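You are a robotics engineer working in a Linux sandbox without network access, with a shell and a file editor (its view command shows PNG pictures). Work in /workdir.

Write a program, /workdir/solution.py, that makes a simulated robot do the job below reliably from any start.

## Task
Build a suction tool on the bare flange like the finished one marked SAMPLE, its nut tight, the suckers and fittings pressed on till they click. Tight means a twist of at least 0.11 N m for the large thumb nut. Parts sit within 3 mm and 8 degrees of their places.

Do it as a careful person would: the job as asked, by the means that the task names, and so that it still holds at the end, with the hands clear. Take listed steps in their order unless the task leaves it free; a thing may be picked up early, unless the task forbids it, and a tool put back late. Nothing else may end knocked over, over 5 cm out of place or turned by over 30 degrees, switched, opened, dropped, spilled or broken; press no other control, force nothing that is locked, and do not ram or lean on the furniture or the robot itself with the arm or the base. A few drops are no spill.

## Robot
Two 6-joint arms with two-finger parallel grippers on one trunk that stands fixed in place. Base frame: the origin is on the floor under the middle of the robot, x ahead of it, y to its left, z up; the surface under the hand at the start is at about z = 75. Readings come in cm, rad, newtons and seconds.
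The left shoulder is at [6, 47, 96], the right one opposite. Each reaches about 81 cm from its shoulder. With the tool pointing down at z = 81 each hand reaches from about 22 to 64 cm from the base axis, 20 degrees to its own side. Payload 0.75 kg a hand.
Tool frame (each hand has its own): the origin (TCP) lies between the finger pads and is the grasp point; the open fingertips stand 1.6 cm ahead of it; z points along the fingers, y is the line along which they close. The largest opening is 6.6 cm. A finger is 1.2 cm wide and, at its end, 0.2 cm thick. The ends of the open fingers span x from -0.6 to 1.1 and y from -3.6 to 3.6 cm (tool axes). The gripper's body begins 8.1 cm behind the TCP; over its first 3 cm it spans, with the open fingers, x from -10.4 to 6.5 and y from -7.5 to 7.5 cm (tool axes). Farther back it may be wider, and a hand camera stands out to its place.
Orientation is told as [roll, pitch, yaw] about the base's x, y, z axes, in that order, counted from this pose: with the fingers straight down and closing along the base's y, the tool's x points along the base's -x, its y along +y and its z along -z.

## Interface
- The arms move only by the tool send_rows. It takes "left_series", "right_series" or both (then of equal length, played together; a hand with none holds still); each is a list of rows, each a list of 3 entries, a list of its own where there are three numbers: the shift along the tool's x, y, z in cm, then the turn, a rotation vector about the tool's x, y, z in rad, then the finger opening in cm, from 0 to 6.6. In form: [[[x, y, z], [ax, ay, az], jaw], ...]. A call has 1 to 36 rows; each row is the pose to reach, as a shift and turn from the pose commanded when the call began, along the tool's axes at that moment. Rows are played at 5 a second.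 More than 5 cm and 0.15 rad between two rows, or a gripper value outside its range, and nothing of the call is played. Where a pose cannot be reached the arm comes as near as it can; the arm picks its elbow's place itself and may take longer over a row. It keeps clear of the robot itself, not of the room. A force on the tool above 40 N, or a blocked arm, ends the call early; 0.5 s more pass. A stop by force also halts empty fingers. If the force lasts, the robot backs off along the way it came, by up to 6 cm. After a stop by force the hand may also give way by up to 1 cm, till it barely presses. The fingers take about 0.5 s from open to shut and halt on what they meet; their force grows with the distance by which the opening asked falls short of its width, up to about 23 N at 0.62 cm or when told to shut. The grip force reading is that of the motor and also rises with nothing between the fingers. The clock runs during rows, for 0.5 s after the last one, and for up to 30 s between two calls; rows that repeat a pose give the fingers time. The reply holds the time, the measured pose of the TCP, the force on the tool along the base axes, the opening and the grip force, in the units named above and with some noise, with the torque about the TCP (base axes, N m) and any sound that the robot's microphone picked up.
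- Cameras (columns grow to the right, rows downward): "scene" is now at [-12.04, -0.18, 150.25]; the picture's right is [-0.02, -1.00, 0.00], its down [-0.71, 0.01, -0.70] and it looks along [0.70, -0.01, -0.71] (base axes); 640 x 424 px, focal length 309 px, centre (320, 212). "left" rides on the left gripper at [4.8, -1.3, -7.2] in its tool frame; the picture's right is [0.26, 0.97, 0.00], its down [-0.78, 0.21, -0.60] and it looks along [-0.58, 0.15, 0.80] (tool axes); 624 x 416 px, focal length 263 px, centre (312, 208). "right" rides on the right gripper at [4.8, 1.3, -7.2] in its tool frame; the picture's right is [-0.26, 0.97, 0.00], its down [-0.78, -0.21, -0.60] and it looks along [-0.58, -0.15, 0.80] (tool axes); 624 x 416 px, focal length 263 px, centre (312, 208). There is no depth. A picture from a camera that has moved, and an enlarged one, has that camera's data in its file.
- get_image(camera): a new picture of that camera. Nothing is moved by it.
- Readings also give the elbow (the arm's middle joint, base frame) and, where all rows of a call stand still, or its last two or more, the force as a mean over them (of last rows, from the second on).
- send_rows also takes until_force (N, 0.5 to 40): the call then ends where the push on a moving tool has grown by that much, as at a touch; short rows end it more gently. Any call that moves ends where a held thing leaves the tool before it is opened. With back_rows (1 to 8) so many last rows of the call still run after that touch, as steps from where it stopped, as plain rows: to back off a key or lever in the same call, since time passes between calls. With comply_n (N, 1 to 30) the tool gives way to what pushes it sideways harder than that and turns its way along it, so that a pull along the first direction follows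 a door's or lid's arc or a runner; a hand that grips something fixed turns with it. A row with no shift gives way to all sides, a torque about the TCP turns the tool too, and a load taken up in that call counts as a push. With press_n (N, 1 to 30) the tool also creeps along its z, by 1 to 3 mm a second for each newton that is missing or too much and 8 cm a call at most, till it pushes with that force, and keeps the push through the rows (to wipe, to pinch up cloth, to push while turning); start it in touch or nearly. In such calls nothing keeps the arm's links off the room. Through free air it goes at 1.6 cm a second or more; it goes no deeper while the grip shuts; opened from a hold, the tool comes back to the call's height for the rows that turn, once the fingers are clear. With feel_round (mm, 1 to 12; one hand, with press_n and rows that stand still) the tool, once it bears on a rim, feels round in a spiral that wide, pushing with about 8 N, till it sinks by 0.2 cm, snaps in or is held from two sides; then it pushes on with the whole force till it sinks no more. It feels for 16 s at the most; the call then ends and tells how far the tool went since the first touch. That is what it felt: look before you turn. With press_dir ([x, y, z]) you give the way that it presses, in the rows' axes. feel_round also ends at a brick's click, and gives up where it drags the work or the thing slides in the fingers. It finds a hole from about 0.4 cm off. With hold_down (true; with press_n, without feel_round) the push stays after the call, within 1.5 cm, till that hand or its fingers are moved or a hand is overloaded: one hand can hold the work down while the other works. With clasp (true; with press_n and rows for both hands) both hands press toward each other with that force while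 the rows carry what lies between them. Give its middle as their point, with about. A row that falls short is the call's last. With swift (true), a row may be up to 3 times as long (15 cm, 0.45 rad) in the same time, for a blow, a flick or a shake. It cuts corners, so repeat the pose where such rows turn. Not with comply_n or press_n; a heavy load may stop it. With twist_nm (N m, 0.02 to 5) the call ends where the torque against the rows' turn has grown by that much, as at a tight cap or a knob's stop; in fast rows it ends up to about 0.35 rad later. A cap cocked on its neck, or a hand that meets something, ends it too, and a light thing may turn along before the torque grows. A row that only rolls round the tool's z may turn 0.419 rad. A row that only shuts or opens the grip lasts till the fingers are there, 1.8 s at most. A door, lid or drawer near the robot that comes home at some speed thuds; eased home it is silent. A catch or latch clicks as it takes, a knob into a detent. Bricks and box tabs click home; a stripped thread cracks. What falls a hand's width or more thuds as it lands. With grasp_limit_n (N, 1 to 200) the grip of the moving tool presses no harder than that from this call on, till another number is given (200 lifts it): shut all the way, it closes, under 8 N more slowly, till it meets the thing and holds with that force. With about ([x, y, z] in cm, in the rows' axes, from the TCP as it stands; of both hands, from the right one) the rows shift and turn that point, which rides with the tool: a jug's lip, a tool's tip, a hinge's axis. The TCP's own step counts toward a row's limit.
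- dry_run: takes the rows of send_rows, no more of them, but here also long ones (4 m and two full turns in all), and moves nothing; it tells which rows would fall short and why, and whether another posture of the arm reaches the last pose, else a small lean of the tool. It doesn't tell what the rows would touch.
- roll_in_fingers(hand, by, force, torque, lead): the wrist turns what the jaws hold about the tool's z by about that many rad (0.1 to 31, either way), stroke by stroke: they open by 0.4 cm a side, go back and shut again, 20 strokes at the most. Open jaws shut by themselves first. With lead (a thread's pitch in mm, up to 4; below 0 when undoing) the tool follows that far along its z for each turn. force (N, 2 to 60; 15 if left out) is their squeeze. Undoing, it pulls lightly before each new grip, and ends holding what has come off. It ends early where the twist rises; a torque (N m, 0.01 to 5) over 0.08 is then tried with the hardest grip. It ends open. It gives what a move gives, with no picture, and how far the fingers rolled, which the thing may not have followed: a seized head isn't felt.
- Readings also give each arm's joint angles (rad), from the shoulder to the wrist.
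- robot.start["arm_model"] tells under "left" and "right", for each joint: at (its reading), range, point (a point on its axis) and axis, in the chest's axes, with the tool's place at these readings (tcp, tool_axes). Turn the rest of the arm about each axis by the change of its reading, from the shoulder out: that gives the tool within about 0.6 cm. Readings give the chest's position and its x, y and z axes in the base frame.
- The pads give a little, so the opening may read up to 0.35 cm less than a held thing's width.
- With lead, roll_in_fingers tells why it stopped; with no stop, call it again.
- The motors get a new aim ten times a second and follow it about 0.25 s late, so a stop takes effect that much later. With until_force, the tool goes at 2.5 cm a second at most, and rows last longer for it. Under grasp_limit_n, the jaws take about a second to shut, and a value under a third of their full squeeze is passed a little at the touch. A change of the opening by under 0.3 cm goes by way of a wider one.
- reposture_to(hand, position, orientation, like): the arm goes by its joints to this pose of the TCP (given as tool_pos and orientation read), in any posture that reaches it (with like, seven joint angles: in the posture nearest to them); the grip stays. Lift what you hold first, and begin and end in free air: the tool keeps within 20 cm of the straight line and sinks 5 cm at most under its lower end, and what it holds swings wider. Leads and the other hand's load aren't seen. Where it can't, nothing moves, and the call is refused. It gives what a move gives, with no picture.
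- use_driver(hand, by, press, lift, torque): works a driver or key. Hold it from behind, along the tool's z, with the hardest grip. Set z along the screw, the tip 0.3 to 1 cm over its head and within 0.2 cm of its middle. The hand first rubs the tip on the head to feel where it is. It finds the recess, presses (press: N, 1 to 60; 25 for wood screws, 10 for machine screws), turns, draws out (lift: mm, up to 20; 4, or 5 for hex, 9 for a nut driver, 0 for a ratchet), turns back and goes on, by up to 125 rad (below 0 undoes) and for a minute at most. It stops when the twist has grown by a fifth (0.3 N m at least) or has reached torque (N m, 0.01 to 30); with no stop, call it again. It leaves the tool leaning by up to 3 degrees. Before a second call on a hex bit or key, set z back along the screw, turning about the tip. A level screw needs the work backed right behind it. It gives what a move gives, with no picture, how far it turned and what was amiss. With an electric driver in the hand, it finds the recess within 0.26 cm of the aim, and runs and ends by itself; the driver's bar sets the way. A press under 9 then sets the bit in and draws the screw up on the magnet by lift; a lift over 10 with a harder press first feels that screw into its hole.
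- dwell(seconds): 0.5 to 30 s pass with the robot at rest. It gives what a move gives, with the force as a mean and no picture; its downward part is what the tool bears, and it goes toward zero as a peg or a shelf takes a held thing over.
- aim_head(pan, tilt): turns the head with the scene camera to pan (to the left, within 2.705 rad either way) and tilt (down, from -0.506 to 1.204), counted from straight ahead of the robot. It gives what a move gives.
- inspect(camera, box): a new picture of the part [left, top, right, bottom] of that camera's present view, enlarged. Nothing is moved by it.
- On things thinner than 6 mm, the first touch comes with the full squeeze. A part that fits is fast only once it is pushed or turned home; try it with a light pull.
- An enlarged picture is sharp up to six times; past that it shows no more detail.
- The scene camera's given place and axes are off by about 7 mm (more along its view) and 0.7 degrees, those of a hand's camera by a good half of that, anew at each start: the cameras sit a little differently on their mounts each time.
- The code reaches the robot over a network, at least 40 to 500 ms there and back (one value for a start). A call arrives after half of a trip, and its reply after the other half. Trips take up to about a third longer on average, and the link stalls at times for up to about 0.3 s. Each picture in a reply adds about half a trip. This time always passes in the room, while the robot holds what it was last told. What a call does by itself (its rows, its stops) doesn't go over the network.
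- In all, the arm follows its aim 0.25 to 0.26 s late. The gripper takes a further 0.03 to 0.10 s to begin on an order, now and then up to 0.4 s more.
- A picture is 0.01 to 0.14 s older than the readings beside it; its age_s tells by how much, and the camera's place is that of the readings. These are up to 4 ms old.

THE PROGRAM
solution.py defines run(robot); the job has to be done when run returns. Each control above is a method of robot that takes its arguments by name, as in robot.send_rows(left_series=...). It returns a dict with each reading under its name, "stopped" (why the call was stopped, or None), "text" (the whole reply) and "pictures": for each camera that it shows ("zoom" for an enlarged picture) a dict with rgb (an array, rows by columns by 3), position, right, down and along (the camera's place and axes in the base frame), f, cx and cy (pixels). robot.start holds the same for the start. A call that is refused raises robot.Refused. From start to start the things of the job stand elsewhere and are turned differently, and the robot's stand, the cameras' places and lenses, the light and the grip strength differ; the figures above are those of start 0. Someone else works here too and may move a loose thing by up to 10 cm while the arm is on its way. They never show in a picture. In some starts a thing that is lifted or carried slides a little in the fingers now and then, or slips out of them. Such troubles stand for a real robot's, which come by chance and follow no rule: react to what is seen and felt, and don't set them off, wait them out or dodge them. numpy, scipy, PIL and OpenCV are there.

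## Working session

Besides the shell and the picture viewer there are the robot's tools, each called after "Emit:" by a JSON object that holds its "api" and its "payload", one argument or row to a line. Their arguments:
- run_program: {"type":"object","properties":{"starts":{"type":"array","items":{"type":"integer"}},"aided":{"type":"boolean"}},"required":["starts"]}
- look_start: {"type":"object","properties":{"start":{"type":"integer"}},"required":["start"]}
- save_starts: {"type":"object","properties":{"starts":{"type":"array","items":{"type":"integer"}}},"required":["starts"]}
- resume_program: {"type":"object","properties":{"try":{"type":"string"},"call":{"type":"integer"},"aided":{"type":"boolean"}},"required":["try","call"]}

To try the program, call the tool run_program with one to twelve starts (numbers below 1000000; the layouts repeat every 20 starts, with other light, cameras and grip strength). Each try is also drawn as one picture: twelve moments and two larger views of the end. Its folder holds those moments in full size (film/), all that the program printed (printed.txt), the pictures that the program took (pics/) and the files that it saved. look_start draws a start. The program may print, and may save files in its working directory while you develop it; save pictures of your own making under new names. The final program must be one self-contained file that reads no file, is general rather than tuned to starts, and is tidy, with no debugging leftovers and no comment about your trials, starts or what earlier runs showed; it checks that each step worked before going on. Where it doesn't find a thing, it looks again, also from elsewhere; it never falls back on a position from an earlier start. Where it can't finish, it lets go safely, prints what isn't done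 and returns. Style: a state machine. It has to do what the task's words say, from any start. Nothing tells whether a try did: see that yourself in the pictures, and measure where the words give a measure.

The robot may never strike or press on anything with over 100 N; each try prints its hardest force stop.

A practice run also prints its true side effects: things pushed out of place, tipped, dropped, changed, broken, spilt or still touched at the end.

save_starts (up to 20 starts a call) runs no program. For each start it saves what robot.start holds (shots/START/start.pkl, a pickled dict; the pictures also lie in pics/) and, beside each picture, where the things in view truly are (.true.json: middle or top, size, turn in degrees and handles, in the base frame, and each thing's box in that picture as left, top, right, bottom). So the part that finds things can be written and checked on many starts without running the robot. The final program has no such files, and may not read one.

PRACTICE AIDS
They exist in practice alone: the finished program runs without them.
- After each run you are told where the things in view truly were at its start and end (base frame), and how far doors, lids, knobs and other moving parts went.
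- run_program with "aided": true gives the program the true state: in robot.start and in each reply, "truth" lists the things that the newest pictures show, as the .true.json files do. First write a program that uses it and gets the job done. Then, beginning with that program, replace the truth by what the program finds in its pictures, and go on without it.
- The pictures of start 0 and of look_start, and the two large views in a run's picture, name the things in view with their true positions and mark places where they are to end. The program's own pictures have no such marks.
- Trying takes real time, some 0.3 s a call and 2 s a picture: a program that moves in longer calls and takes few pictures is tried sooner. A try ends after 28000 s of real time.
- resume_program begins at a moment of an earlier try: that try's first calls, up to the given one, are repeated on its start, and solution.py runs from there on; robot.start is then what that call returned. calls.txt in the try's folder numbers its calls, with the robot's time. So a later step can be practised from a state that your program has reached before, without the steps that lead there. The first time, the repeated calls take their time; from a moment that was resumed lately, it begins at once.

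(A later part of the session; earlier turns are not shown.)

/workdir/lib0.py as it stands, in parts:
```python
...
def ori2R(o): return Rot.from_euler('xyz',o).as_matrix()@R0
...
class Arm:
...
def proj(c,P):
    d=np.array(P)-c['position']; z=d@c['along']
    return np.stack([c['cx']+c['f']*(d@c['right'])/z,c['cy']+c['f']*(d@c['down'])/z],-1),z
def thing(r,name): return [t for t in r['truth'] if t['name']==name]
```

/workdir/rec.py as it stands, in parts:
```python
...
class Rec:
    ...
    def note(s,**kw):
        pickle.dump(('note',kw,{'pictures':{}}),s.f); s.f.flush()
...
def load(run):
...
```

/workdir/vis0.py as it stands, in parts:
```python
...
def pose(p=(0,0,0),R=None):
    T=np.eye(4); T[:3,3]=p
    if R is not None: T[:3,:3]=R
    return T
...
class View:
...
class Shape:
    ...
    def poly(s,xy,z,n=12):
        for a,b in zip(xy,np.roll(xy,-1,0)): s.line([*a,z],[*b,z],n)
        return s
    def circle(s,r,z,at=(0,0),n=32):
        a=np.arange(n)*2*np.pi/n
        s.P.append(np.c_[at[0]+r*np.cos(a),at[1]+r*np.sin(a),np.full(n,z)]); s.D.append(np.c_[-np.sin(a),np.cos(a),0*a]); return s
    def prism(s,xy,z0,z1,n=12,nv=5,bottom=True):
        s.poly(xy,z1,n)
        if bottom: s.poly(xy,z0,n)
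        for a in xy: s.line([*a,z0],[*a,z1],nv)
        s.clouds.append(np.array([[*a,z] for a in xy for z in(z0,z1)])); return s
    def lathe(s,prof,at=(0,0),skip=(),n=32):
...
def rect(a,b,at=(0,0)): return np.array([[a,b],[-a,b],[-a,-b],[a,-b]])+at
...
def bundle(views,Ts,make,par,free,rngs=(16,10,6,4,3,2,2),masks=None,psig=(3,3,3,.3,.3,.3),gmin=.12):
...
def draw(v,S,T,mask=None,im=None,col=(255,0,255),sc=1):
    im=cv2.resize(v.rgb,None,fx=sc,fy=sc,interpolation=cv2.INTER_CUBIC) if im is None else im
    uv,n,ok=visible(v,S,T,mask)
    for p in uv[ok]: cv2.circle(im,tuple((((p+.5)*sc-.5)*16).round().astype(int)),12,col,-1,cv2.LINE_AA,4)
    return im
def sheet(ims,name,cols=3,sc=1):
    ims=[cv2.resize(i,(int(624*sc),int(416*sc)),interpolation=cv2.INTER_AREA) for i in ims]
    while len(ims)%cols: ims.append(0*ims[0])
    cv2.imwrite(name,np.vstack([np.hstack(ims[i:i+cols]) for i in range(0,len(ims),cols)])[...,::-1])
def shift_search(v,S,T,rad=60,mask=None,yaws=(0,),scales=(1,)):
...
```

Emit:
{"api": "run_program", "payload": {
  "starts": [0,10],
  "aided": true
}}

```text
start 0: the program ran to its end; ended at 128 s after 164 calls; force stops 0; side effects: none; picture: runs/005_start0/film.png
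truly, at the start (base frame, cm): bare tool flange middle [45.8, 4.5, 78.9], turned -97.0 degrees; red collar middle [42.7, -5.0, 76.2], turned 96.0 degrees; black cross arm middle [41.2, 20.7, 76.6], turned 124.0 degrees; white cross arm middle [35.3, 2.0, 76.1], turned -82.0 degrees; large thumb nut middle [51.5, -4.6, 75.7], turned -123.0 degrees; black hose fitting middle [44.4, -22.9, 76.2], turned 72.0 degrees; brass silencer middle [45.0, -9.1, 76.3], turned -160.0 degrees; blue sucker middle [28.8, 0.8, 76.1], turned -83.0 degrees; blue sucker middle [51.2, 14.6, 76.1], turned 141.0 degrees; blue sucker middle [31.6, -9.2, 76.1], turned 78.0 degrees; blue sucker middle [30.5, -20.5, 76.1], turned -99.0 degrees; small wooden holder middle [49.5, -17.0, 75.5], turned -90.0 degrees; short test block middle [60.0, -25.0, 78.7], turned -93.0 degrees
truly, at the end (base frame, cm): bare tool flange middle [45.8, 4.5, 78.9], turned -97.0 degrees; red collar middle [42.7, -5.0, 76.2], turned 96.0 degrees; black cross arm middle [41.2, 20.7, 76.6], turned 124.0 degrees; white cross arm middle [35.3, 2.0, 76.1], turned -82.0 degrees; large thumb nut middle [51.5, -4.6, 75.7], turned -123.0 degrees; black hose fitting middle [44.4, -22.9, 76.2], turned 72.0 degrees; brass silencer middle [45.0, -9.1, 76.3], turned -160.0 degrees; blue sucker middle [28.8, 0.8, 76.1], turned -83.0 degrees; blue sucker middle [51.2, 14.6, 76.1], turned 141.0 degrees; blue sucker middle [31.6, -9.2, 76.1], turned 78.0 degrees; blue sucker middle [30.5, -20.5, 76.1], turned -99.0 degrees; small wooden holder middle [49.5, -17.0, 75.5], turned -90.0 degrees; short test block middle [60.0, -25.0, 78.7], turned -93.0 degrees; usb stick middle [56.4, -56.7, 75.4], turned -20.0 degrees
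truly, parts that move: parts scale tare button slides from 0 (shut) to 2 (open) mm: -0 at the start, -0 to -0 on the way, -0 at the end; power switch turns from 0 (shut) to 20 (open) degrees: 20 at the start, 20 to 20 on the way, 20 at the end; speed dial turns from 0 (shut) to 70 (open) degrees: 70 at the start, 70 to 70 on the way, 70 at the end; down button slides from 0 (shut) to 3 (open) mm: -0 at the start, -0 to -0 on the way, -0 at the end; probe button slides from 0 (shut) to 3 (open) mm: -0 at the start, -0 to -0 on the way, -0 at the end

start 10: the program ran to its end; ended at 103 s after 164 calls; force stops 0; side effects: none; picture: runs/005_start10/film.png
truly, at the start (base frame, cm): bare tool flange middle [46.1, 6.5, 78.9], turned -101.0 degrees; red collar middle [50.8, 17.3, 76.2], turned 151.0 degrees; black cross arm middle [37.1, 21.7, 76.6], turned -98.0 degrees; white cross arm middle [35.4, -10.3, 76.1], turned -105.0 degrees; large thumb nut middle [28.7, 7.6, 75.7], turned -17.0 degrees; black hose fitting middle [49.5, -2.8, 76.2], turned -44.0 degrees; brass silencer middle [44.9, -2.6, 76.3], turned 89.0 degrees; blue sucker middle [32.5, 33.7, 76.1], turned -163.0 degrees; blue sucker middle [36.9, 5.9, 76.1], turned -35.0 degrees; blue sucker middle [29.0, -13.9, 76.1], turned -171.0 degrees; blue sucker middle [38.6, -24.6, 76.1], turned -145.0 degrees; small wooden holder middle [49.5, -12.0, 75.5], turned -90.0 degrees; short test block middle [60.0, -20.0, 78.7], turned -93.0 degrees; middle test block middle [68.0, -18.5, 79.5], turned -88.0 degrees
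truly, at the end (base frame, cm): bare tool flange middle [46.1, 6.5, 78.9], turned -101.0 degrees; red collar middle [50.8, 17.3, 76.2], turned 151.0 degrees; black cross arm middle [37.1, 21.7, 76.6], turned -98.0 degrees; white cross arm middle [35.4, -10.3, 76.1], turned -105.0 degrees; large thumb nut middle [28.7, 7.6, 75.7], turned -17.0 degrees; black hose fitting middle [49.5, -2.8, 76.2], turned -44.0 degrees; brass silencer middle [44.9, -2.6, 76.3], turned 89.0 degrees; blue sucker middle [32.5, 33.7, 76.1], turned -163.0 degrees; blue sucker middle [36.9, 5.9, 76.1], turned -35.0 degrees; blue sucker middle [29.0, -13.9, 76.1], turned -171.0 degrees; blue sucker middle [38.6, -24.6, 76.1], turned -145.0 degrees; usb stick middle [56.4, -51.7, 75.4], turned -20.0 degrees; short test block middle [60.0, -20.0, 78.7], turned -93.0 degrees; small wooden holder middle [49.5, -12.0, 75.5], turned -90.0 degrees
truly, parts that move: parts scale tare button slides from 0 (shut) to 2 (open) mm: -0 at the start, -0 to -0 on the way, -0 at the end; power switch turns from 0 (shut) to 20 (open) degrees: 20 at the start, 20 to 20 on the way, 20 at the end; down button slides from 0 (shut) to 3 (open) mm: -0 at the start, -0 to -0 on the way, -0 at the end; speed dial turns from 0 (shut) to 70 (open) degrees: 70 at the start, 70 to 70 on the way, 70 at the end
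```

```bash
cd /workdir; cat > tags.py <<'E'
from rec import *
from vis0 import *
def tagged(run):
    L=load(run); out={}
    for i,(n,kw,r) in enumerate(L):
        if n=='note' and 'tag' in kw and 'zoom' in L[i+1][2]['pictures']: out.setdefault(kw['tag'],[]).append((L[i+1][2]['pictures']['zoom'],kw))
    return out,L
E
python3 - <<'E'
from tags import *
T,L=tagged('runs/005_start0')
sheet([T[k][i][0]['rgb'][::-1,::-1] for k,i in [('post',0),('post',2),('port',0),('black cross arm hole',0),('white cross arm hole',0),('black cross arm pin',2),('white cross arm pin',2),('red collar',0),('large thumb nut',0),('large thumb nut',3),('black hose fitting',3),('brass silencer',3),('blue sucker',0),('blue sucker',3),('blue sucker',2),('bare tool flange',3)]],'v/a.png',4,.75)
E
```

```text
(no output)
```

View /workdir/v/a.png

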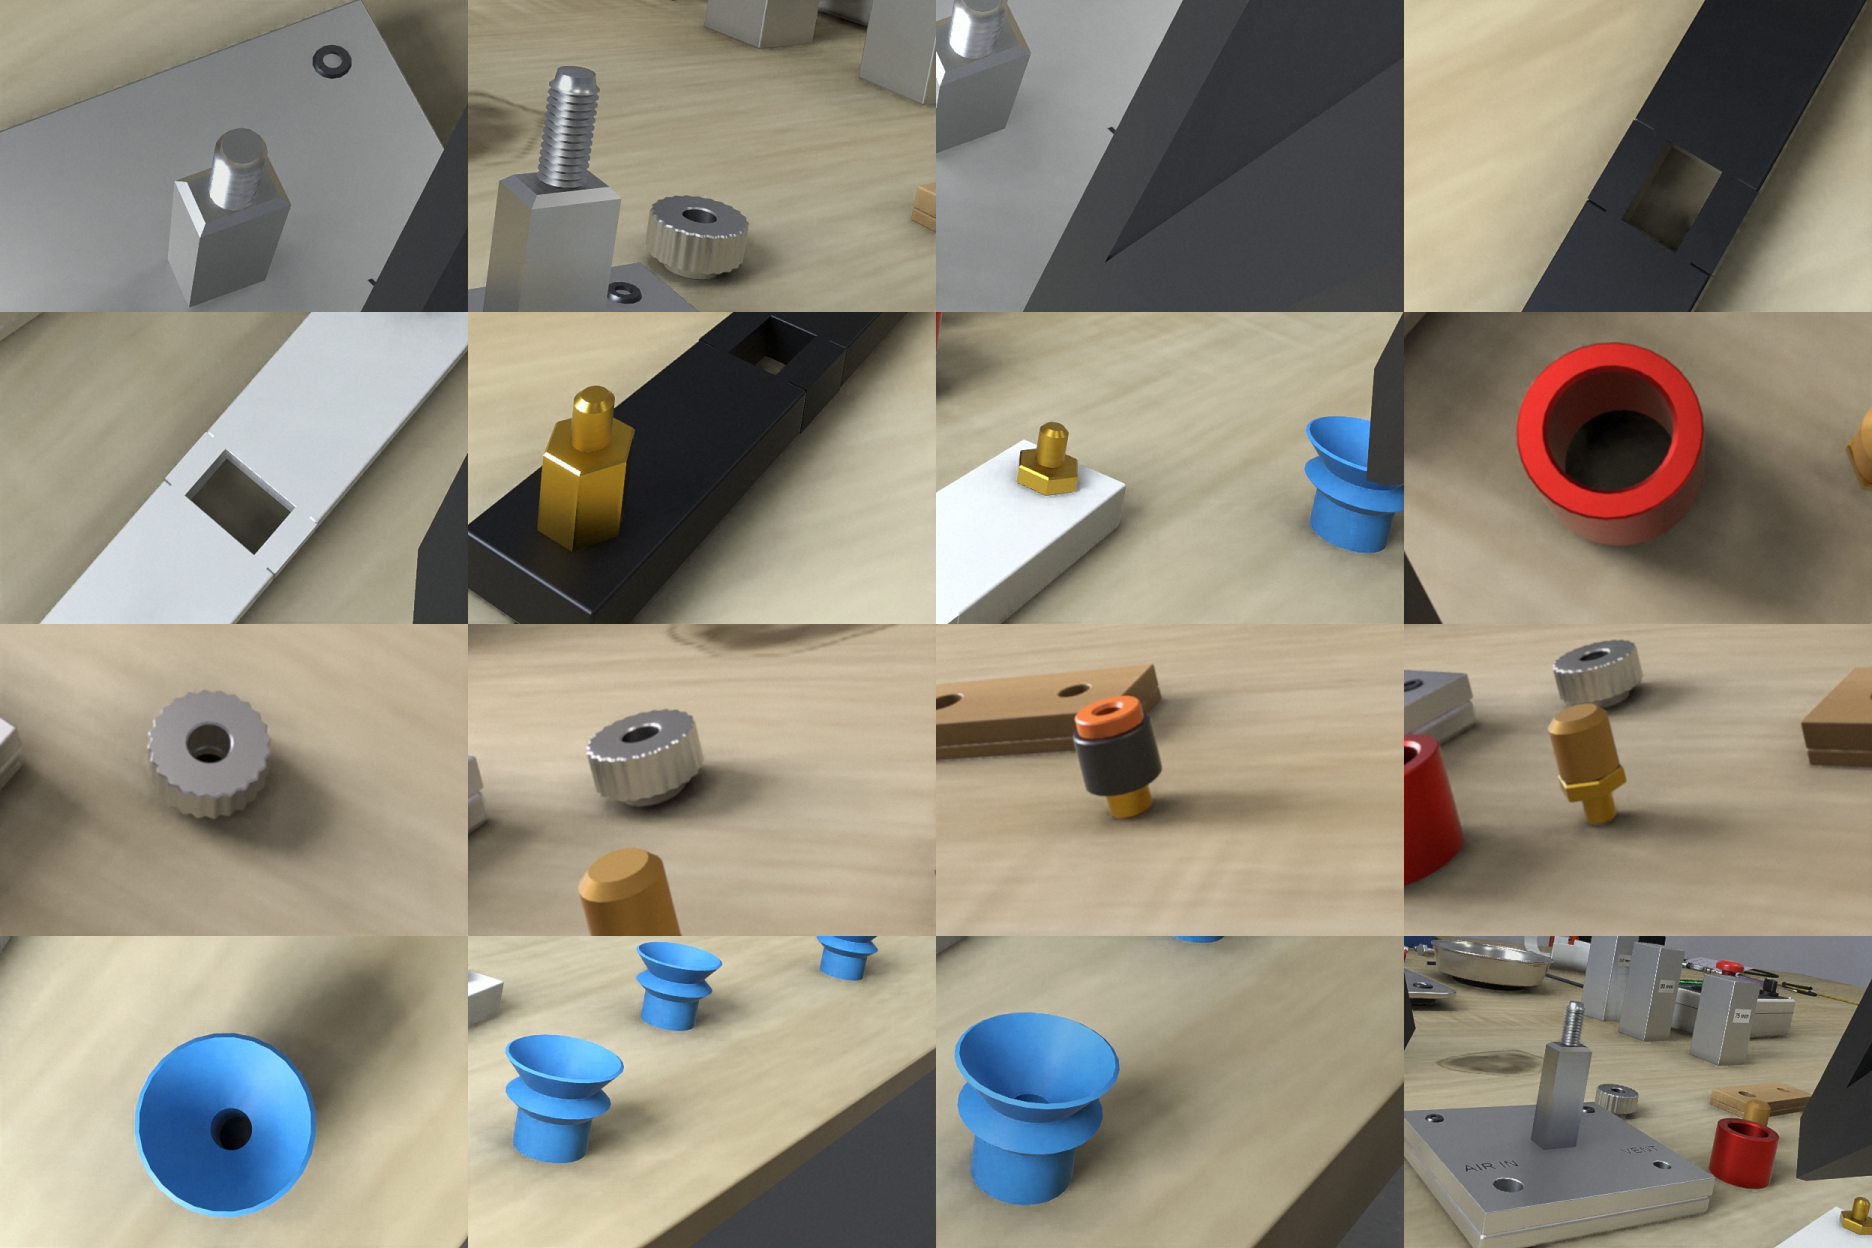

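```bash
cd /workdir; cat > m1.py <<'E'
from tags import *
def flange(p):
    S=Shape()
    S.prism(rect(5.2,4.6),p['zg'],p['zt'],n=24,nv=3)
    S.poly(rect(5.2-p['ins'],4.6-p['ins']),0,16)
    S.clouds.append(np.array([[*a,z] for a in rect(5.2-p['ins'],4.6-p['ins']) for z in(0,p['zg'])]))
    at=np.array([p['px'],p['py']])
    S.prism(rect(p['pa'],p['pb'],at),p['zt'],p['pz'],n=6,nv=12)
    S.poly(rect(p['pa']-p['ch'],p['pb']-p['ch'],at),p['pz2'],5)
    S.clouds.append(np.array([[*a,z] for a in rect(p['pa']-p['ch'],p['pb']-p['ch'],at) for z in(3,p['pz2'])]))
    S.lathe([(p['sr'],p['pz2']),(p['sr'],p['sz']),(p['sr2'],p['sz2'])],at,skip=(0,1),n=16)
    S.circle(p['ar'],p['zt'],(p['ax'],p['ay']),20).circle(p['vr'],p['zt'],(p['vx'],p['vy']),20)
    for sg in(1,-1): S.circle(p['cr'],p['cz'],(sg*p['cx'],p['cy']),16)
    return S
par=dict(zg=.7,zt=1.6,ins=.05,px=0,py=0,pa=.8,pb=.55,pz=5.6,pz2=5.8,ch=.12,sr=.39,sz=7.5,sr2=.3,sz2=7.7,ar=.5,ax=-3.5,ay=-3,vr=.38,vx=3.5,vy=-3,cr=.38,cz=1.65,cx=4,cy=3.6)
def dark(v):
    m=(cv2.blur(v.rgb.max(2),(5,5))<75).astype(np.uint8); m=cv2.morphologyEx(m,cv2.MORPH_OPEN,np.ones((9,9),np.uint8))
    n,lab=cv2.connectedComponents(m); e=np.unique(np.r_[lab[-1],lab[:,0],lab[:,-1]]); 
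    return cv2.dilate(np.isin(lab,e[e>0]).astype(np.uint8),np.ones((15,15),np.uint8))>0
if __name__=='__main__':
    views=[];Ts=[];truth=[];meta=[]
    for run in('runs/004_start7','runs/004_start17'):
        L=load(run); t=[t for t in L[0][2]['truth'] if 'flange' in t['name']][0]
        T0=pose([*t['centre'][:2],75],rot([0,0,np.radians(t['yaw'])])); k=0
        for n,kw,r in L:
            if n=='send_rows': last=r
            if n=='inspect':
                k+=1
                if 5<k<=37:
                    v=View(r['pictures']['zoom']); views.append(v); truth.append(T0); meta.append((run,kw['camera'],last))
    masks=[dark(v) for v in views]
    Ts=[shift_search(v,flange(par),T,80,m,(-.05,0,.05),(.96,1,1.04)) for v,T,m in zip(views,truth,masks)]
    q=[]
    for i in range(len(Ts)):
        (Ts[i],),_,inf=bundle([views[i]],[Ts[i]],flange,par,[],masks=[masks[i]],rngs=(16,10,6,4)); q.append(inf['inl'])
    print(np.round(q,2))
    pickle.dump((views,Ts,truth,meta,masks),open('/tmp/fl.pkl','wb'))
    sheet([draw(views[i],flange(par),Ts[i],masks[i]) for i in range(0,64,11)],'v/a.png')
E
time python3 m1.py
```

```text
[0.67 0.66 0.56 0.68 0.69 0.37 0.54 0.7  0.62 0.53 0.58 0.32 0.42 0.56
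 0.72 0.43 0.65 0.89 0.68 0.64 0.73 0.66 0.71 0.65 0.61 0.69 0.69 0.54
 0.78 0.69 0.67 0.69 0.63 0.65 0.79 0.89 0.67 0.68 0.69 0.58 0.51 0.6
 0.7  0.91 0.8  0.71 0.48 0.44 0.37 0.69 0.92 0.94 0.42 0.34 0.35 0.53
 0.46 0.48 0.5  0.6  0.74 0.4  0.53 0.52]
real	0m10.422s
user	0m8.989s
sys	0m1.463s
```

View /workdir/v/a.png

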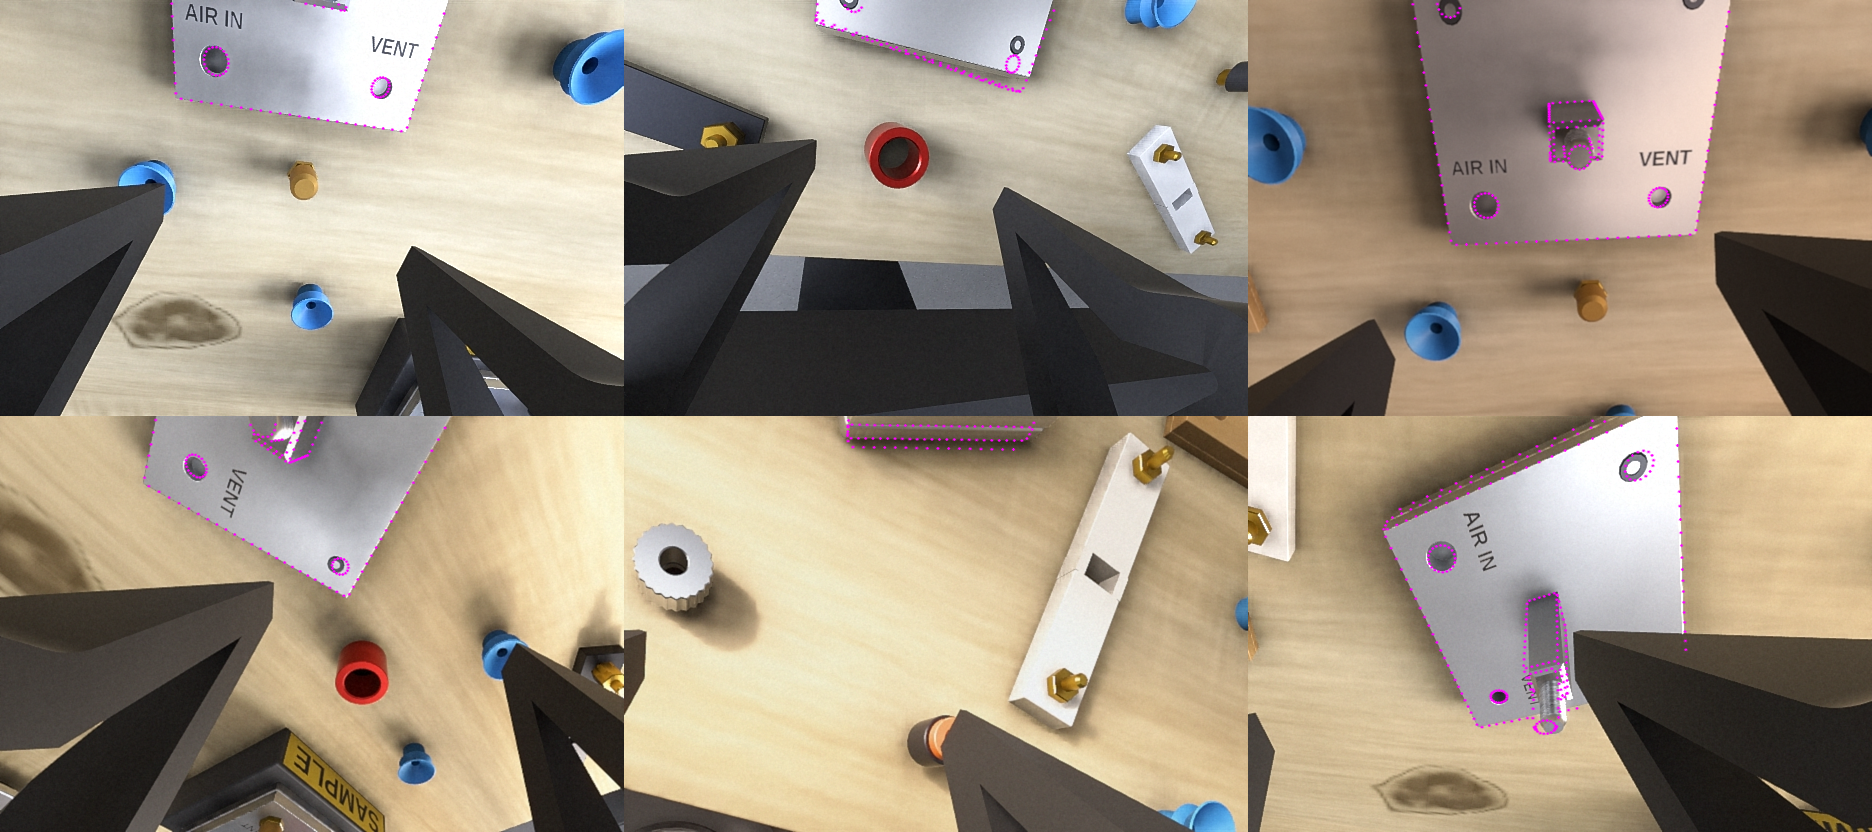

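```bash
cd /workdir; cat > solution.py <<'E'
import os,sys,time
sys.path.insert(0,'/workdir')
from lib0 import *
from rec import Rec
def go(A,p,R,n=1):
    for k in range(n):
        A.cp,A.cR=A.p,A.R
        A.go(p,R,step=4,hold=0)
def run(robot):
    robot=Rec(robot)
    L,Rt=Arm(robot,'left'),Arm(robot,'right')
    go(Rt,[30,-40,105],ori2R([0,0,0])); go(L,[30,40,105],ori2R([0,0,0]))
    F=np.array(thing(robot.start,'bare tool flange')[0]['centre'])
    for A,sg in((L,1),(Rt,-1)):
        az=np.arctan2(F[1]-47*sg,F[0]-6); u=np.array([np.cos(az),np.sin(az),0])
        for yaw,pitch,roll,h,back in [(0,0,0,9,3),(0,0,0,7,3),(0,0,0,16,8),(0,-0.5,0,7,14),(0,-.5,0,15,22),(0,0,0,12,14),(0,0.25,0,9,6),(0,0,0.3,9,5),(0,0,-0.3,9,5),(0.8,0,0,9,4),(1.6,0,0,9,6),(2.4,-.0,0,12,3),(0,0,0,9,3),(-0.8,0,0,9,4),(-1.6,0,0,9,6),(-2.4,0,0,12,3),(0,0,0,9,3)]:
            R=ori2R([roll,pitch,yaw+az])
            x=R[:,0]*[1,1,0]
            go(A,F+[0,0,h]-u*back+(x*4 if yaw else 0),R)
            r=robot.get_image(camera=A.side)
            c=r['pictures'][A.side]
            t=thing(r,'bare tool flange')
            if t: F=np.array(t[0]['centre'])
            uv,z=proj(c,F-[0,0,1]); hh=min(200,7.*c['f']/z)
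            uv=np.clip(uv,[hh*1.5,hh],[624-hh*1.5,416-hh])
            robot.note(tag='F')
            robot.inspect(camera=A.side,box=[int(uv[0]-hh*1.5),int(uv[1]-hh),int(uv[0]+hh*1.5),int(uv[1]+hh)])
        go(A,[30,40*sg,105],ori2R([0,0,0]))
E
```

```text
(no output)
```

Emit:
{"api": "run_program", "payload": {
  "starts": [6,7,11,1],
  "aided": true
}}

```text
start 6: the program ran to its end; ended at 93 s after 106 calls; force stops 0; side effects: none; picture: runs/006_start6/film.png
truly, at the start (base frame, cm): bare tool flange middle [28.6, 2.7, 78.9], turned 7.0 degrees; red collar middle [44.9, 17.5, 76.2], turned -3.0 degrees; black cross arm middle [34.8, 25.9, 76.6], turned 91.0 degrees; white cross arm middle [33.3, -18.2, 76.1], turned 107.0 degrees; large thumb nut middle [37.1, -6.2, 75.7], turned 130.0 degrees; black hose fitting middle [31.6, -6.7, 76.2], turned -137.0 degrees; brass silencer middle [43.1, -22.4, 76.3], turned -169.0 degrees; blue sucker middle [42.2, 26.2, 76.1], turned 33.0 degrees; blue sucker middle [25.6, 17.1, 76.1], turned 77.0 degrees; blue sucker middle [45.7, 2.9, 76.1], turned -61.0 degrees; blue sucker middle [40.6, 5.8, 76.1], turned 105.0 degrees; small wooden holder middle [44.5, -12.0, 75.5], turned -90.0 degrees; short test block middle [55.0, -20.0, 78.7], turned -93.0 degrees; middle test block middle [63.0, -18.5, 79.5], turned -88.0 degrees
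truly, at the end (base frame, cm): bare tool flange middle [28.6, 2.7, 78.9], turned 7.0 degrees; red collar middle [44.9, 17.5, 76.2], turned -3.0 degrees; black cross arm middle [34.8, 25.9, 76.6], turned 91.0 degrees; white cross arm middle [33.3, -18.2, 76.1], turned 107.0 degrees; large thumb nut middle [37.1, -6.2, 75.7], turned 130.0 degrees; black hose fitting middle [31.6, -6.7, 76.2], turned -137.0 degrees; brass silencer middle [43.1, -22.4, 76.3], turned -169.0 degrees; blue sucker middle [42.2, 26.2, 76.1], turned 33.0 degrees; blue sucker middle [25.6, 17.1, 76.1], turned 77.0 degrees; blue sucker middle [45.7, 2.9, 76.1], turned -61.0 degrees; blue sucker middle [40.6, 5.8, 76.1], turned 105.0 degrees; usb stick middle [51.4, -51.7, 75.4], turned -20.0 degrees; short test block middle [55.0, -20.0, 78.7], turned -93.0 degrees; speed dial middle [64.2, -40.3, 80.4], turned to 70.0 degrees (shut 0.0, open 70.0); probe button middle [64.1, -36.0, 79.8], slid to -0.0 (shut 0.0, open 0.3); down button middle [63.7, -32.7, 79.8], slid to -0.0 (shut 0.0, open 0.3)
truly, parts that move: speed dial turns from 0 (shut) to 70 (open) degrees: 70 at the start, 70 to 70 on the way, 70 at the end; probe button slides from 0 (shut) to 3 (open) mm: -0 at the start, -0 to -0 on the way, -0 at the end; down button slides from 0 (shut) to 3 (open) mm: -0 at the start, -0 to -0 on the way, -0 at the end

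start 7: the program ran to its end; ended at 102 s after 106 calls; force stops 0; side effects: none; picture: runs/006_start7/film.png
truly, at the start (base frame, cm): bare tool flange middle [36.7, 2.4, 78.9], turned 92.0 degrees; red collar middle [27.3, 3.2, 76.2], turned 134.0 degrees; black cross arm middle [28.1, 16.3, 76.6], turned -103.0 degrees; white cross arm middle [27.4, -20.1, 76.1], turned 59.0 degrees; large thumb nut middle [46.9, -26.1, 75.7], turned 141.0 degrees; black hose fitting middle [35.8, -18.6, 76.2], turned -72.0 degrees; brass silencer middle [44.1, 3.5, 76.3], turned 63.0 degrees; blue sucker middle [52.4, 5.8, 76.1], turned 130.0 degrees; blue sucker middle [37.2, 14.8, 76.1], turned -80.0 degrees; blue sucker middle [37.4, -9.3, 76.1], turned 35.0 degrees; blue sucker middle [45.8, -4.0, 76.1], turned 74.0 degrees; small wooden holder middle [44.5, -17.0, 75.5], turned -90.0 degrees; short test block middle [55.0, -25.0, 78.7], turned -93.0 degrees; middle test block middle [63.0, -23.5, 79.5], turned -88.0 degrees; power switch middle [64.2, -33.2, 79.8], turned to 20.0 degrees (shut 0.0, open 20.0)
truly, at the end (base frame, cm): bare tool flange middle [36.7, 2.4, 78.9], turned 92.0 degrees; red collar middle [27.3, 3.2, 76.2], turned 134.0 degrees; black cross arm middle [28.1, 16.3, 76.6], turned -103.0 degrees; white cross arm middle [27.4, -20.1, 76.1], turned 59.0 degrees; large thumb nut middle [46.9, -26.1, 75.7], turned 141.0 degrees; black hose fitting middle [35.8, -18.6, 76.2], turned -72.0 degrees; brass silencer middle [44.1, 3.5, 76.3], turned 63.0 degrees; blue sucker middle [52.4, 5.8, 76.1], turned 130.0 degrees; blue sucker middle [37.2, 14.8, 76.1], turned -80.0 degrees; blue sucker middle [37.4, -9.3, 76.1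], turned 35.0 degrees; blue sucker middle [45.8, -4.0, 76.1], turned 74.0 degrees; short test block middle [55.0, -25.0, 78.7], turned -93.0 degrees; usb stick middle [51.4, -56.7, 75.4], turned -20.0 degrees; small wooden holder middle [44.5, -17.0, 75.5], turned -90.0 degrees; down button middle [63.7, -37.7, 79.8], slid to -0.0 (shut 0.0, open 0.3); probe button middle [64.1, -41.0, 79.8], slid to -0.0 (shut 0.0, open 0.3)
truly, parts that move: power switch turns from 0 (shut) to 20 (open) degrees: 20 at the start, 20 to 20 on the way, 20 at the end; down button slides from 0 (shut) to 3 (open) mm: -0 at the start, -0 to -0 on the way, -0 at the end; probe button slides from 0 (shut) to 3 (open) mm: -0 at the start, -0 to -0 on the way, -0 at the end; parts scale tare button slides from 0 (shut) to 2 (open) mm: -0 at the start, -0 to -0 on the way, -0 at the end

start 11: the program ran to its end; ended at 85 s after 106 calls; force stops 0; side effects: none; picture: runs/006_start11/film.png
truly, at the start (base frame, cm): bare tool flange middle [28.9, 4.8, 78.9], turned -173.0 degrees; red collar middle [27.0, -4.7, 76.2], turned -75.0 degrees; black cross arm middle [39.3, 20.1, 76.6], turned -136.0 degrees; white cross arm middle [24.7, -26.6, 76.1], turned -73.0 degrees; large thumb nut middle [32.3, -3.7, 75.7], turned 127.0 degrees; black hose fitting middle [32.9, -16.2, 76.2], turned -133.0 degrees; brass silencer middle [41.9, -31.1, 76.3], turned -115.0 degrees; blue sucker middle [23.2, 20.0, 76.1], turned -127.0 degrees; blue sucker middle [28.2, 14.1, 76.1], turned 122.0 degrees; blue sucker middle [41.4, -5.0, 76.1], turned 65.0 degrees; blue sucker middle [22.4, -10.7, 76.1], turned -167.0 degrees; small wooden holder middle [39.5, -17.0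, 75.5], turned -90.0 degrees; short test block middle [50.0, -25.0, 78.7], turned -93.0 degrees; middle test block middle [58.0, -23.5, 79.5], turned -88.0 degrees; power switch middle [59.2, -33.2, 79.8], turned to 20.0 degrees (shut 0.0, open 20.0); tall test block middle [66.0, -25.0, 80.5], turned -82.0 degrees
truly, at the end (base frame, cm): bare tool flange middle [28.9, 4.8, 78.9], turned -173.0 degrees; red collar middle [27.0, -4.7, 76.2], turned -75.0 degrees; black cross arm middle [39.3, 20.1, 76.6], turned -136.0 degrees; white cross arm middle [24.7, -26.6, 76.1], turned -73.0 degrees; large thumb nut middle [32.3, -3.7, 75.7], turned 127.0 degrees; black hose fitting middle [32.9, -16.2, 76.2], turned -133.0 degrees; brass silencer middle [41.9, -31.1, 76.3], turned -115.0 degrees; blue sucker middle [23.2, 20.0, 76.1], turned -127.0 degrees; blue sucker middle [28.2, 14.1, 76.1], turned 122.0 degrees; blue sucker middle [41.4, -5.0, 76.1], turned 65.0 degrees; blue sucker middle [22.4, -10.7, 76.1], turned -167.0 degrees; short test block middle [50.0, -25.0, 78.7], turned -93.0 degrees; usb stick middle [46.4, -56.7, 75.4], turned -20.0 degrees; down button middle [58.7, -37.7, 79.8], slid to -0.0 (shut 0.0, open 0.3); probe button middle [59.1, -41.0, 79.8], slid to -0.0 (shut 0.0, open 0.3); small wooden holder middle [39.5, -17.0, 75.5], turned -90.0 degrees
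truly, parts that move: power switch turns from 0 (shut) to 20 (open) degrees: 20 at the start, 20 to 20 on the way, 20 at the end; down button slides from 0 (shut) to 3 (open) mm: -0 at the start, -0 to -0 on the way, -0 at the end; probe button slides from 0 (shut) to 3 (open) mm: -0 at the start, -0 to -0 on the way, -0 at the end; parts scale tare button slides from 0 (shut) to 2 (open) mm: -0 at the start, -0 to -0 on the way, -0 at the end

start 1: the program ran to its end; ended at 136 s after 106 calls; force stops 0; side effects: none; picture: runs/006_start1/film.png
truly, at the start (base frame, cm): bare tool flange middle [38.6, -0.3, 78.9], turned 17.0 degrees; red collar middle [37.0, 12.3, 76.2], turned -177.0 degrees; black cross arm middle [44.1, 14.6, 76.6], turned 101.0 degrees; white cross arm middle [23.9, 1.8, 76.1], turned -110.0 degrees; large thumb nut middle [29.4, -21.3, 75.7], turned 166.0 degrees; black hose fitting middle [38.3, -28.0, 76.2], turned -63.0 degrees; brass silencer middle [26.2, -27.1, 76.3], turned -22.0 degrees; blue sucker middle [33.5, 18.5, 76.1], turned 143.0 degrees; blue sucker middle [32.0, 11.1, 76.1], turned -174.0 degrees; blue sucker middle [24.8, -13.6, 76.1], turned -31.0 degrees; blue sucker middle [32.5, -16.4, 76.1], turned 20.0 degrees; short test block middle [50.0, -25.0, 78.7], turned -93.0 degrees; small wooden holder middle [39.5, -17.0, 75.5], turned -90.0 degrees; middle test block middle [58.0, -23.5, 79.5], turned -88.0 degrees; power switch middle [59.2, -33.2, 79.8], turned to 20.0 degrees (shut 0.0, open 20.0); down button middle [58.7, -37.7, 79.8], slid to -0.0 (shut 0.0, open 0.3)
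truly, at the end (base frame, cm): bare tool flange middle [38.6, -0.3, 78.9], turned 17.0 degrees; red collar middle [37.0, 12.3, 76.2], turned -177.0 degrees; black cross arm middle [44.1, 14.6, 76.6], turned 101.0 degrees; white cross arm middle [23.9, 1.8, 76.1], turned -110.0 degrees; large thumb nut middle [29.4, -21.3, 75.7], turned 166.0 degrees; black hose fitting middle [38.3, -28.0, 76.2], turned -63.0 degrees; brass silencer middle [26.2, -27.1, 76.3], turned -22.0 degrees; blue sucker middle [33.5, 18.5, 76.1], turned 143.0 degrees; blue sucker middle [32.0, 11.1, 76.1], turned -174.0 degrees; blue sucker middle [24.8, -13.6, 76.1], turned -31.0 degrees; blue sucker middle [32.5, -16.4, 76.1], turned 20.0 degrees; short test block middle [50.0, -25.0, 78.7], turned -93.0 degrees; usb stick middle [46.4, -56.7, 75.4], turned -20.0 degrees; down button middle [58.7, -37.7, 79.8], slid to -0.0 (shut 0.0, open 0.3); probe button middle [59.1, -41.0, 79.8], slid to -0.0 (shut 0.0, open 0.3); speed dial middle [59.2, -45.3, 80.4], turned to 70.0 degrees (shut 0.0, open 70.0)
truly, parts that move: power switch turns from 0 (shut) to 20 (open) degrees: 20 at the start, 20 to 20 on the way, 20 at the end; down button slides from 0 (shut) to 3 (open) mm: -0 at the start, -0 to -0 on the way, -0 at the end; probe button slides from 0 (shut) to 3 (open) mm: -0 at the start, -0 to -0 on the way, -0 at the end; parts scale tare button slides from 0 (shut) to 2 (open) mm: -0 at the start, -0 to -0 on the way, -0 at the end; speed dial turns from 0 (shut) to 70 (open) degrees: 70 at the start, 70 to 70 on the way, 70 at the end
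```

```bash
cd /workdir; ls -l --time-style=full-iso runs/006_start*/{solution.py,log.pkl} | cut -c30-; cat > m2.py <<'E'
from m1 import *
views=[];truth=[];meta=[]
for run in sorted(glob.glob('runs/006*')):
    L=load(run)
    for n,kw,r in L:
        if n=='send_rows': last=r
        for t in r.get('truth',[]):
            if 'flange' in t['name']: T0=pose([*t['centre'][:2],75],rot([0,0,np.radians(t['yaw'])]))
        if n=='inspect':
            views.append(View(r['pictures']['zoom'])); truth.append(T0); meta.append((run,kw['camera'],last,L[0][2]['arm_model']))
masks=[dark(v) for v in views]
par['cy']=3.5
Ts=[shift_search(v,flange(par),T,80,m,(-.05,0,.05),(.96,1,1.04)) for v,T,m in zip(views,truth,masks)]
def each():
    q=[]
    for i in range(len(Ts)):
        (Ts[i],),_,inf=bundle([views[i]],[Ts[i]],flange,par,[],masks=[masks[i]],rngs=(16,10,6,4,3)); q.append(inf['inl']*(inf['n']>180))
    return np.array(q)
for it in range(2):
    q=each(); idx=np.argsort(-q)[:40]
    T2,par,inf=bundle([views[i] for i in idx],[Ts[i] for i in idx],flange,par,list(par),masks=[masks[i] for i in idx],rngs=(8,6,5,4,3,2))
    print({k:round(float(v),3) for k,v in par.items()},inf['med'],inf['inl'])
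q=each(); print(q.round(2))
pickle.dump(([v.T for v in views],Ts,truth,meta,q,par),open('/tmp/fl.pkl','wb'))
sheet([draw(views[i],flange(par),Ts[i],masks[i]) for i in idx[::7]],'v/a.png')
E
time python3 m2.py
```

```text
53 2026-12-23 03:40:15.698925076 +0000 runs/006_start1/log.pkl
06 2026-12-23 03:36:24.966002103 +0000 runs/006_start1/solution.py
33 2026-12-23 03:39:09.601849351 +0000 runs/006_start11/log.pkl
06 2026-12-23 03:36:25.144106712 +0000 runs/006_start11/solution.py
68 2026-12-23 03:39:23.367227606 +0000 runs/006_start6/log.pkl
06 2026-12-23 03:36:28.564921877 +0000 runs/006_start6/solution.py
61 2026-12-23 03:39:27.905640434 +0000 runs/006_start7/log.pkl
06 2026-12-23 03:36:24.796180424 +0000 runs/006_start7/solution.py
{'zg': 0.539, 'zt': 1.483, 'ins': 0.01, 'px': 0.007, 'py': 0.005, 'pa': 0.801, 'pb': 0.551, 'pz': 5.689, 'pz2': 5.853, 'ch': 0.147, 'sr': 0.397, 'sz': 7.409, 'sr2': 0.299, 'sz2': 7.65, 'ar': 0.541, 'ax': -3.591, 'ay': -2.991, 'vr': 0.387, 'vx': 3.609, 'vy': -2.995, 'cr': 0.387, 'cz': 1.509, 'cx': 4.007, 'cy': 3.41} 0.18663938525139803 0.8775049882883664
{'zg': 0.543, 'zt': 1.483, 'ins': 0.01, 'px': 0.007, 'py': 0.001, 'pa': 0.801, 'pb': 0.55, 'pz': 5.688, 'pz2': 5.85, 'ch': 0.147, 'sr': 0.395, 'sz': 7.413, 'sr2': 0.299, 'sz2': 7.65, 'ar': 0.543, 'ax': -3.592, 'ay': -2.992, 'vr': 0.386, 'vx': 3.605, 'vy': -2.994, 'cr': 0.387, 'cz': 1.516, 'cx': 4.003, 'cy': 3.407} 0.1638639308376066 0.9156085341625637
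[0.84 0.83 0.91 0.75 0.77 0.74 0.81 0.82 0.93 0.62 0.   0.78 0.82 0.77
 0.83 0.85 0.83 0.86 0.87 0.8  0.86 0.89 0.92 0.84 0.82 0.95 0.8  0.93
 0.82 0.85 0.95 0.87 0.7  0.84 0.77 0.75 0.72 0.73 0.76 0.8  0.77 0.69
 0.78 0.72 0.65 0.69 0.75 0.79 0.82 0.73 0.81 0.78 0.89 0.8  0.47 0.43
 0.84 0.81 0.8  0.81 0.86 0.88 0.82 0.87 0.9  0.88 0.73 0.87 0.89 0.88
 0.9  0.8  0.84 0.8  0.86 0.91 0.91 0.87 0.   0.86 0.64 0.86 0.86 0.88
 0.86 0.89 0.5  0.89 0.85 0.86 0.92 0.88 0.95 0.84 0.97 0.95 0.9  0.87
 0.9  0.   0.78 0.89 0.79 0.89 0.65 0.86 0.91 0.79 0.75 0.81 0.75 0.85
 0.85 0.59 0.9  0.9  0.87 0.83 0.88 0.77 0.86 0.77 0.88 0.89 0.93 0.72
 0.9  0.78 0.84 0.86 0.76 0.9  0.91 0.91 0.79 0.83]
real	0m50.374s
user	0m52.977s
sys	0m2.054s
```

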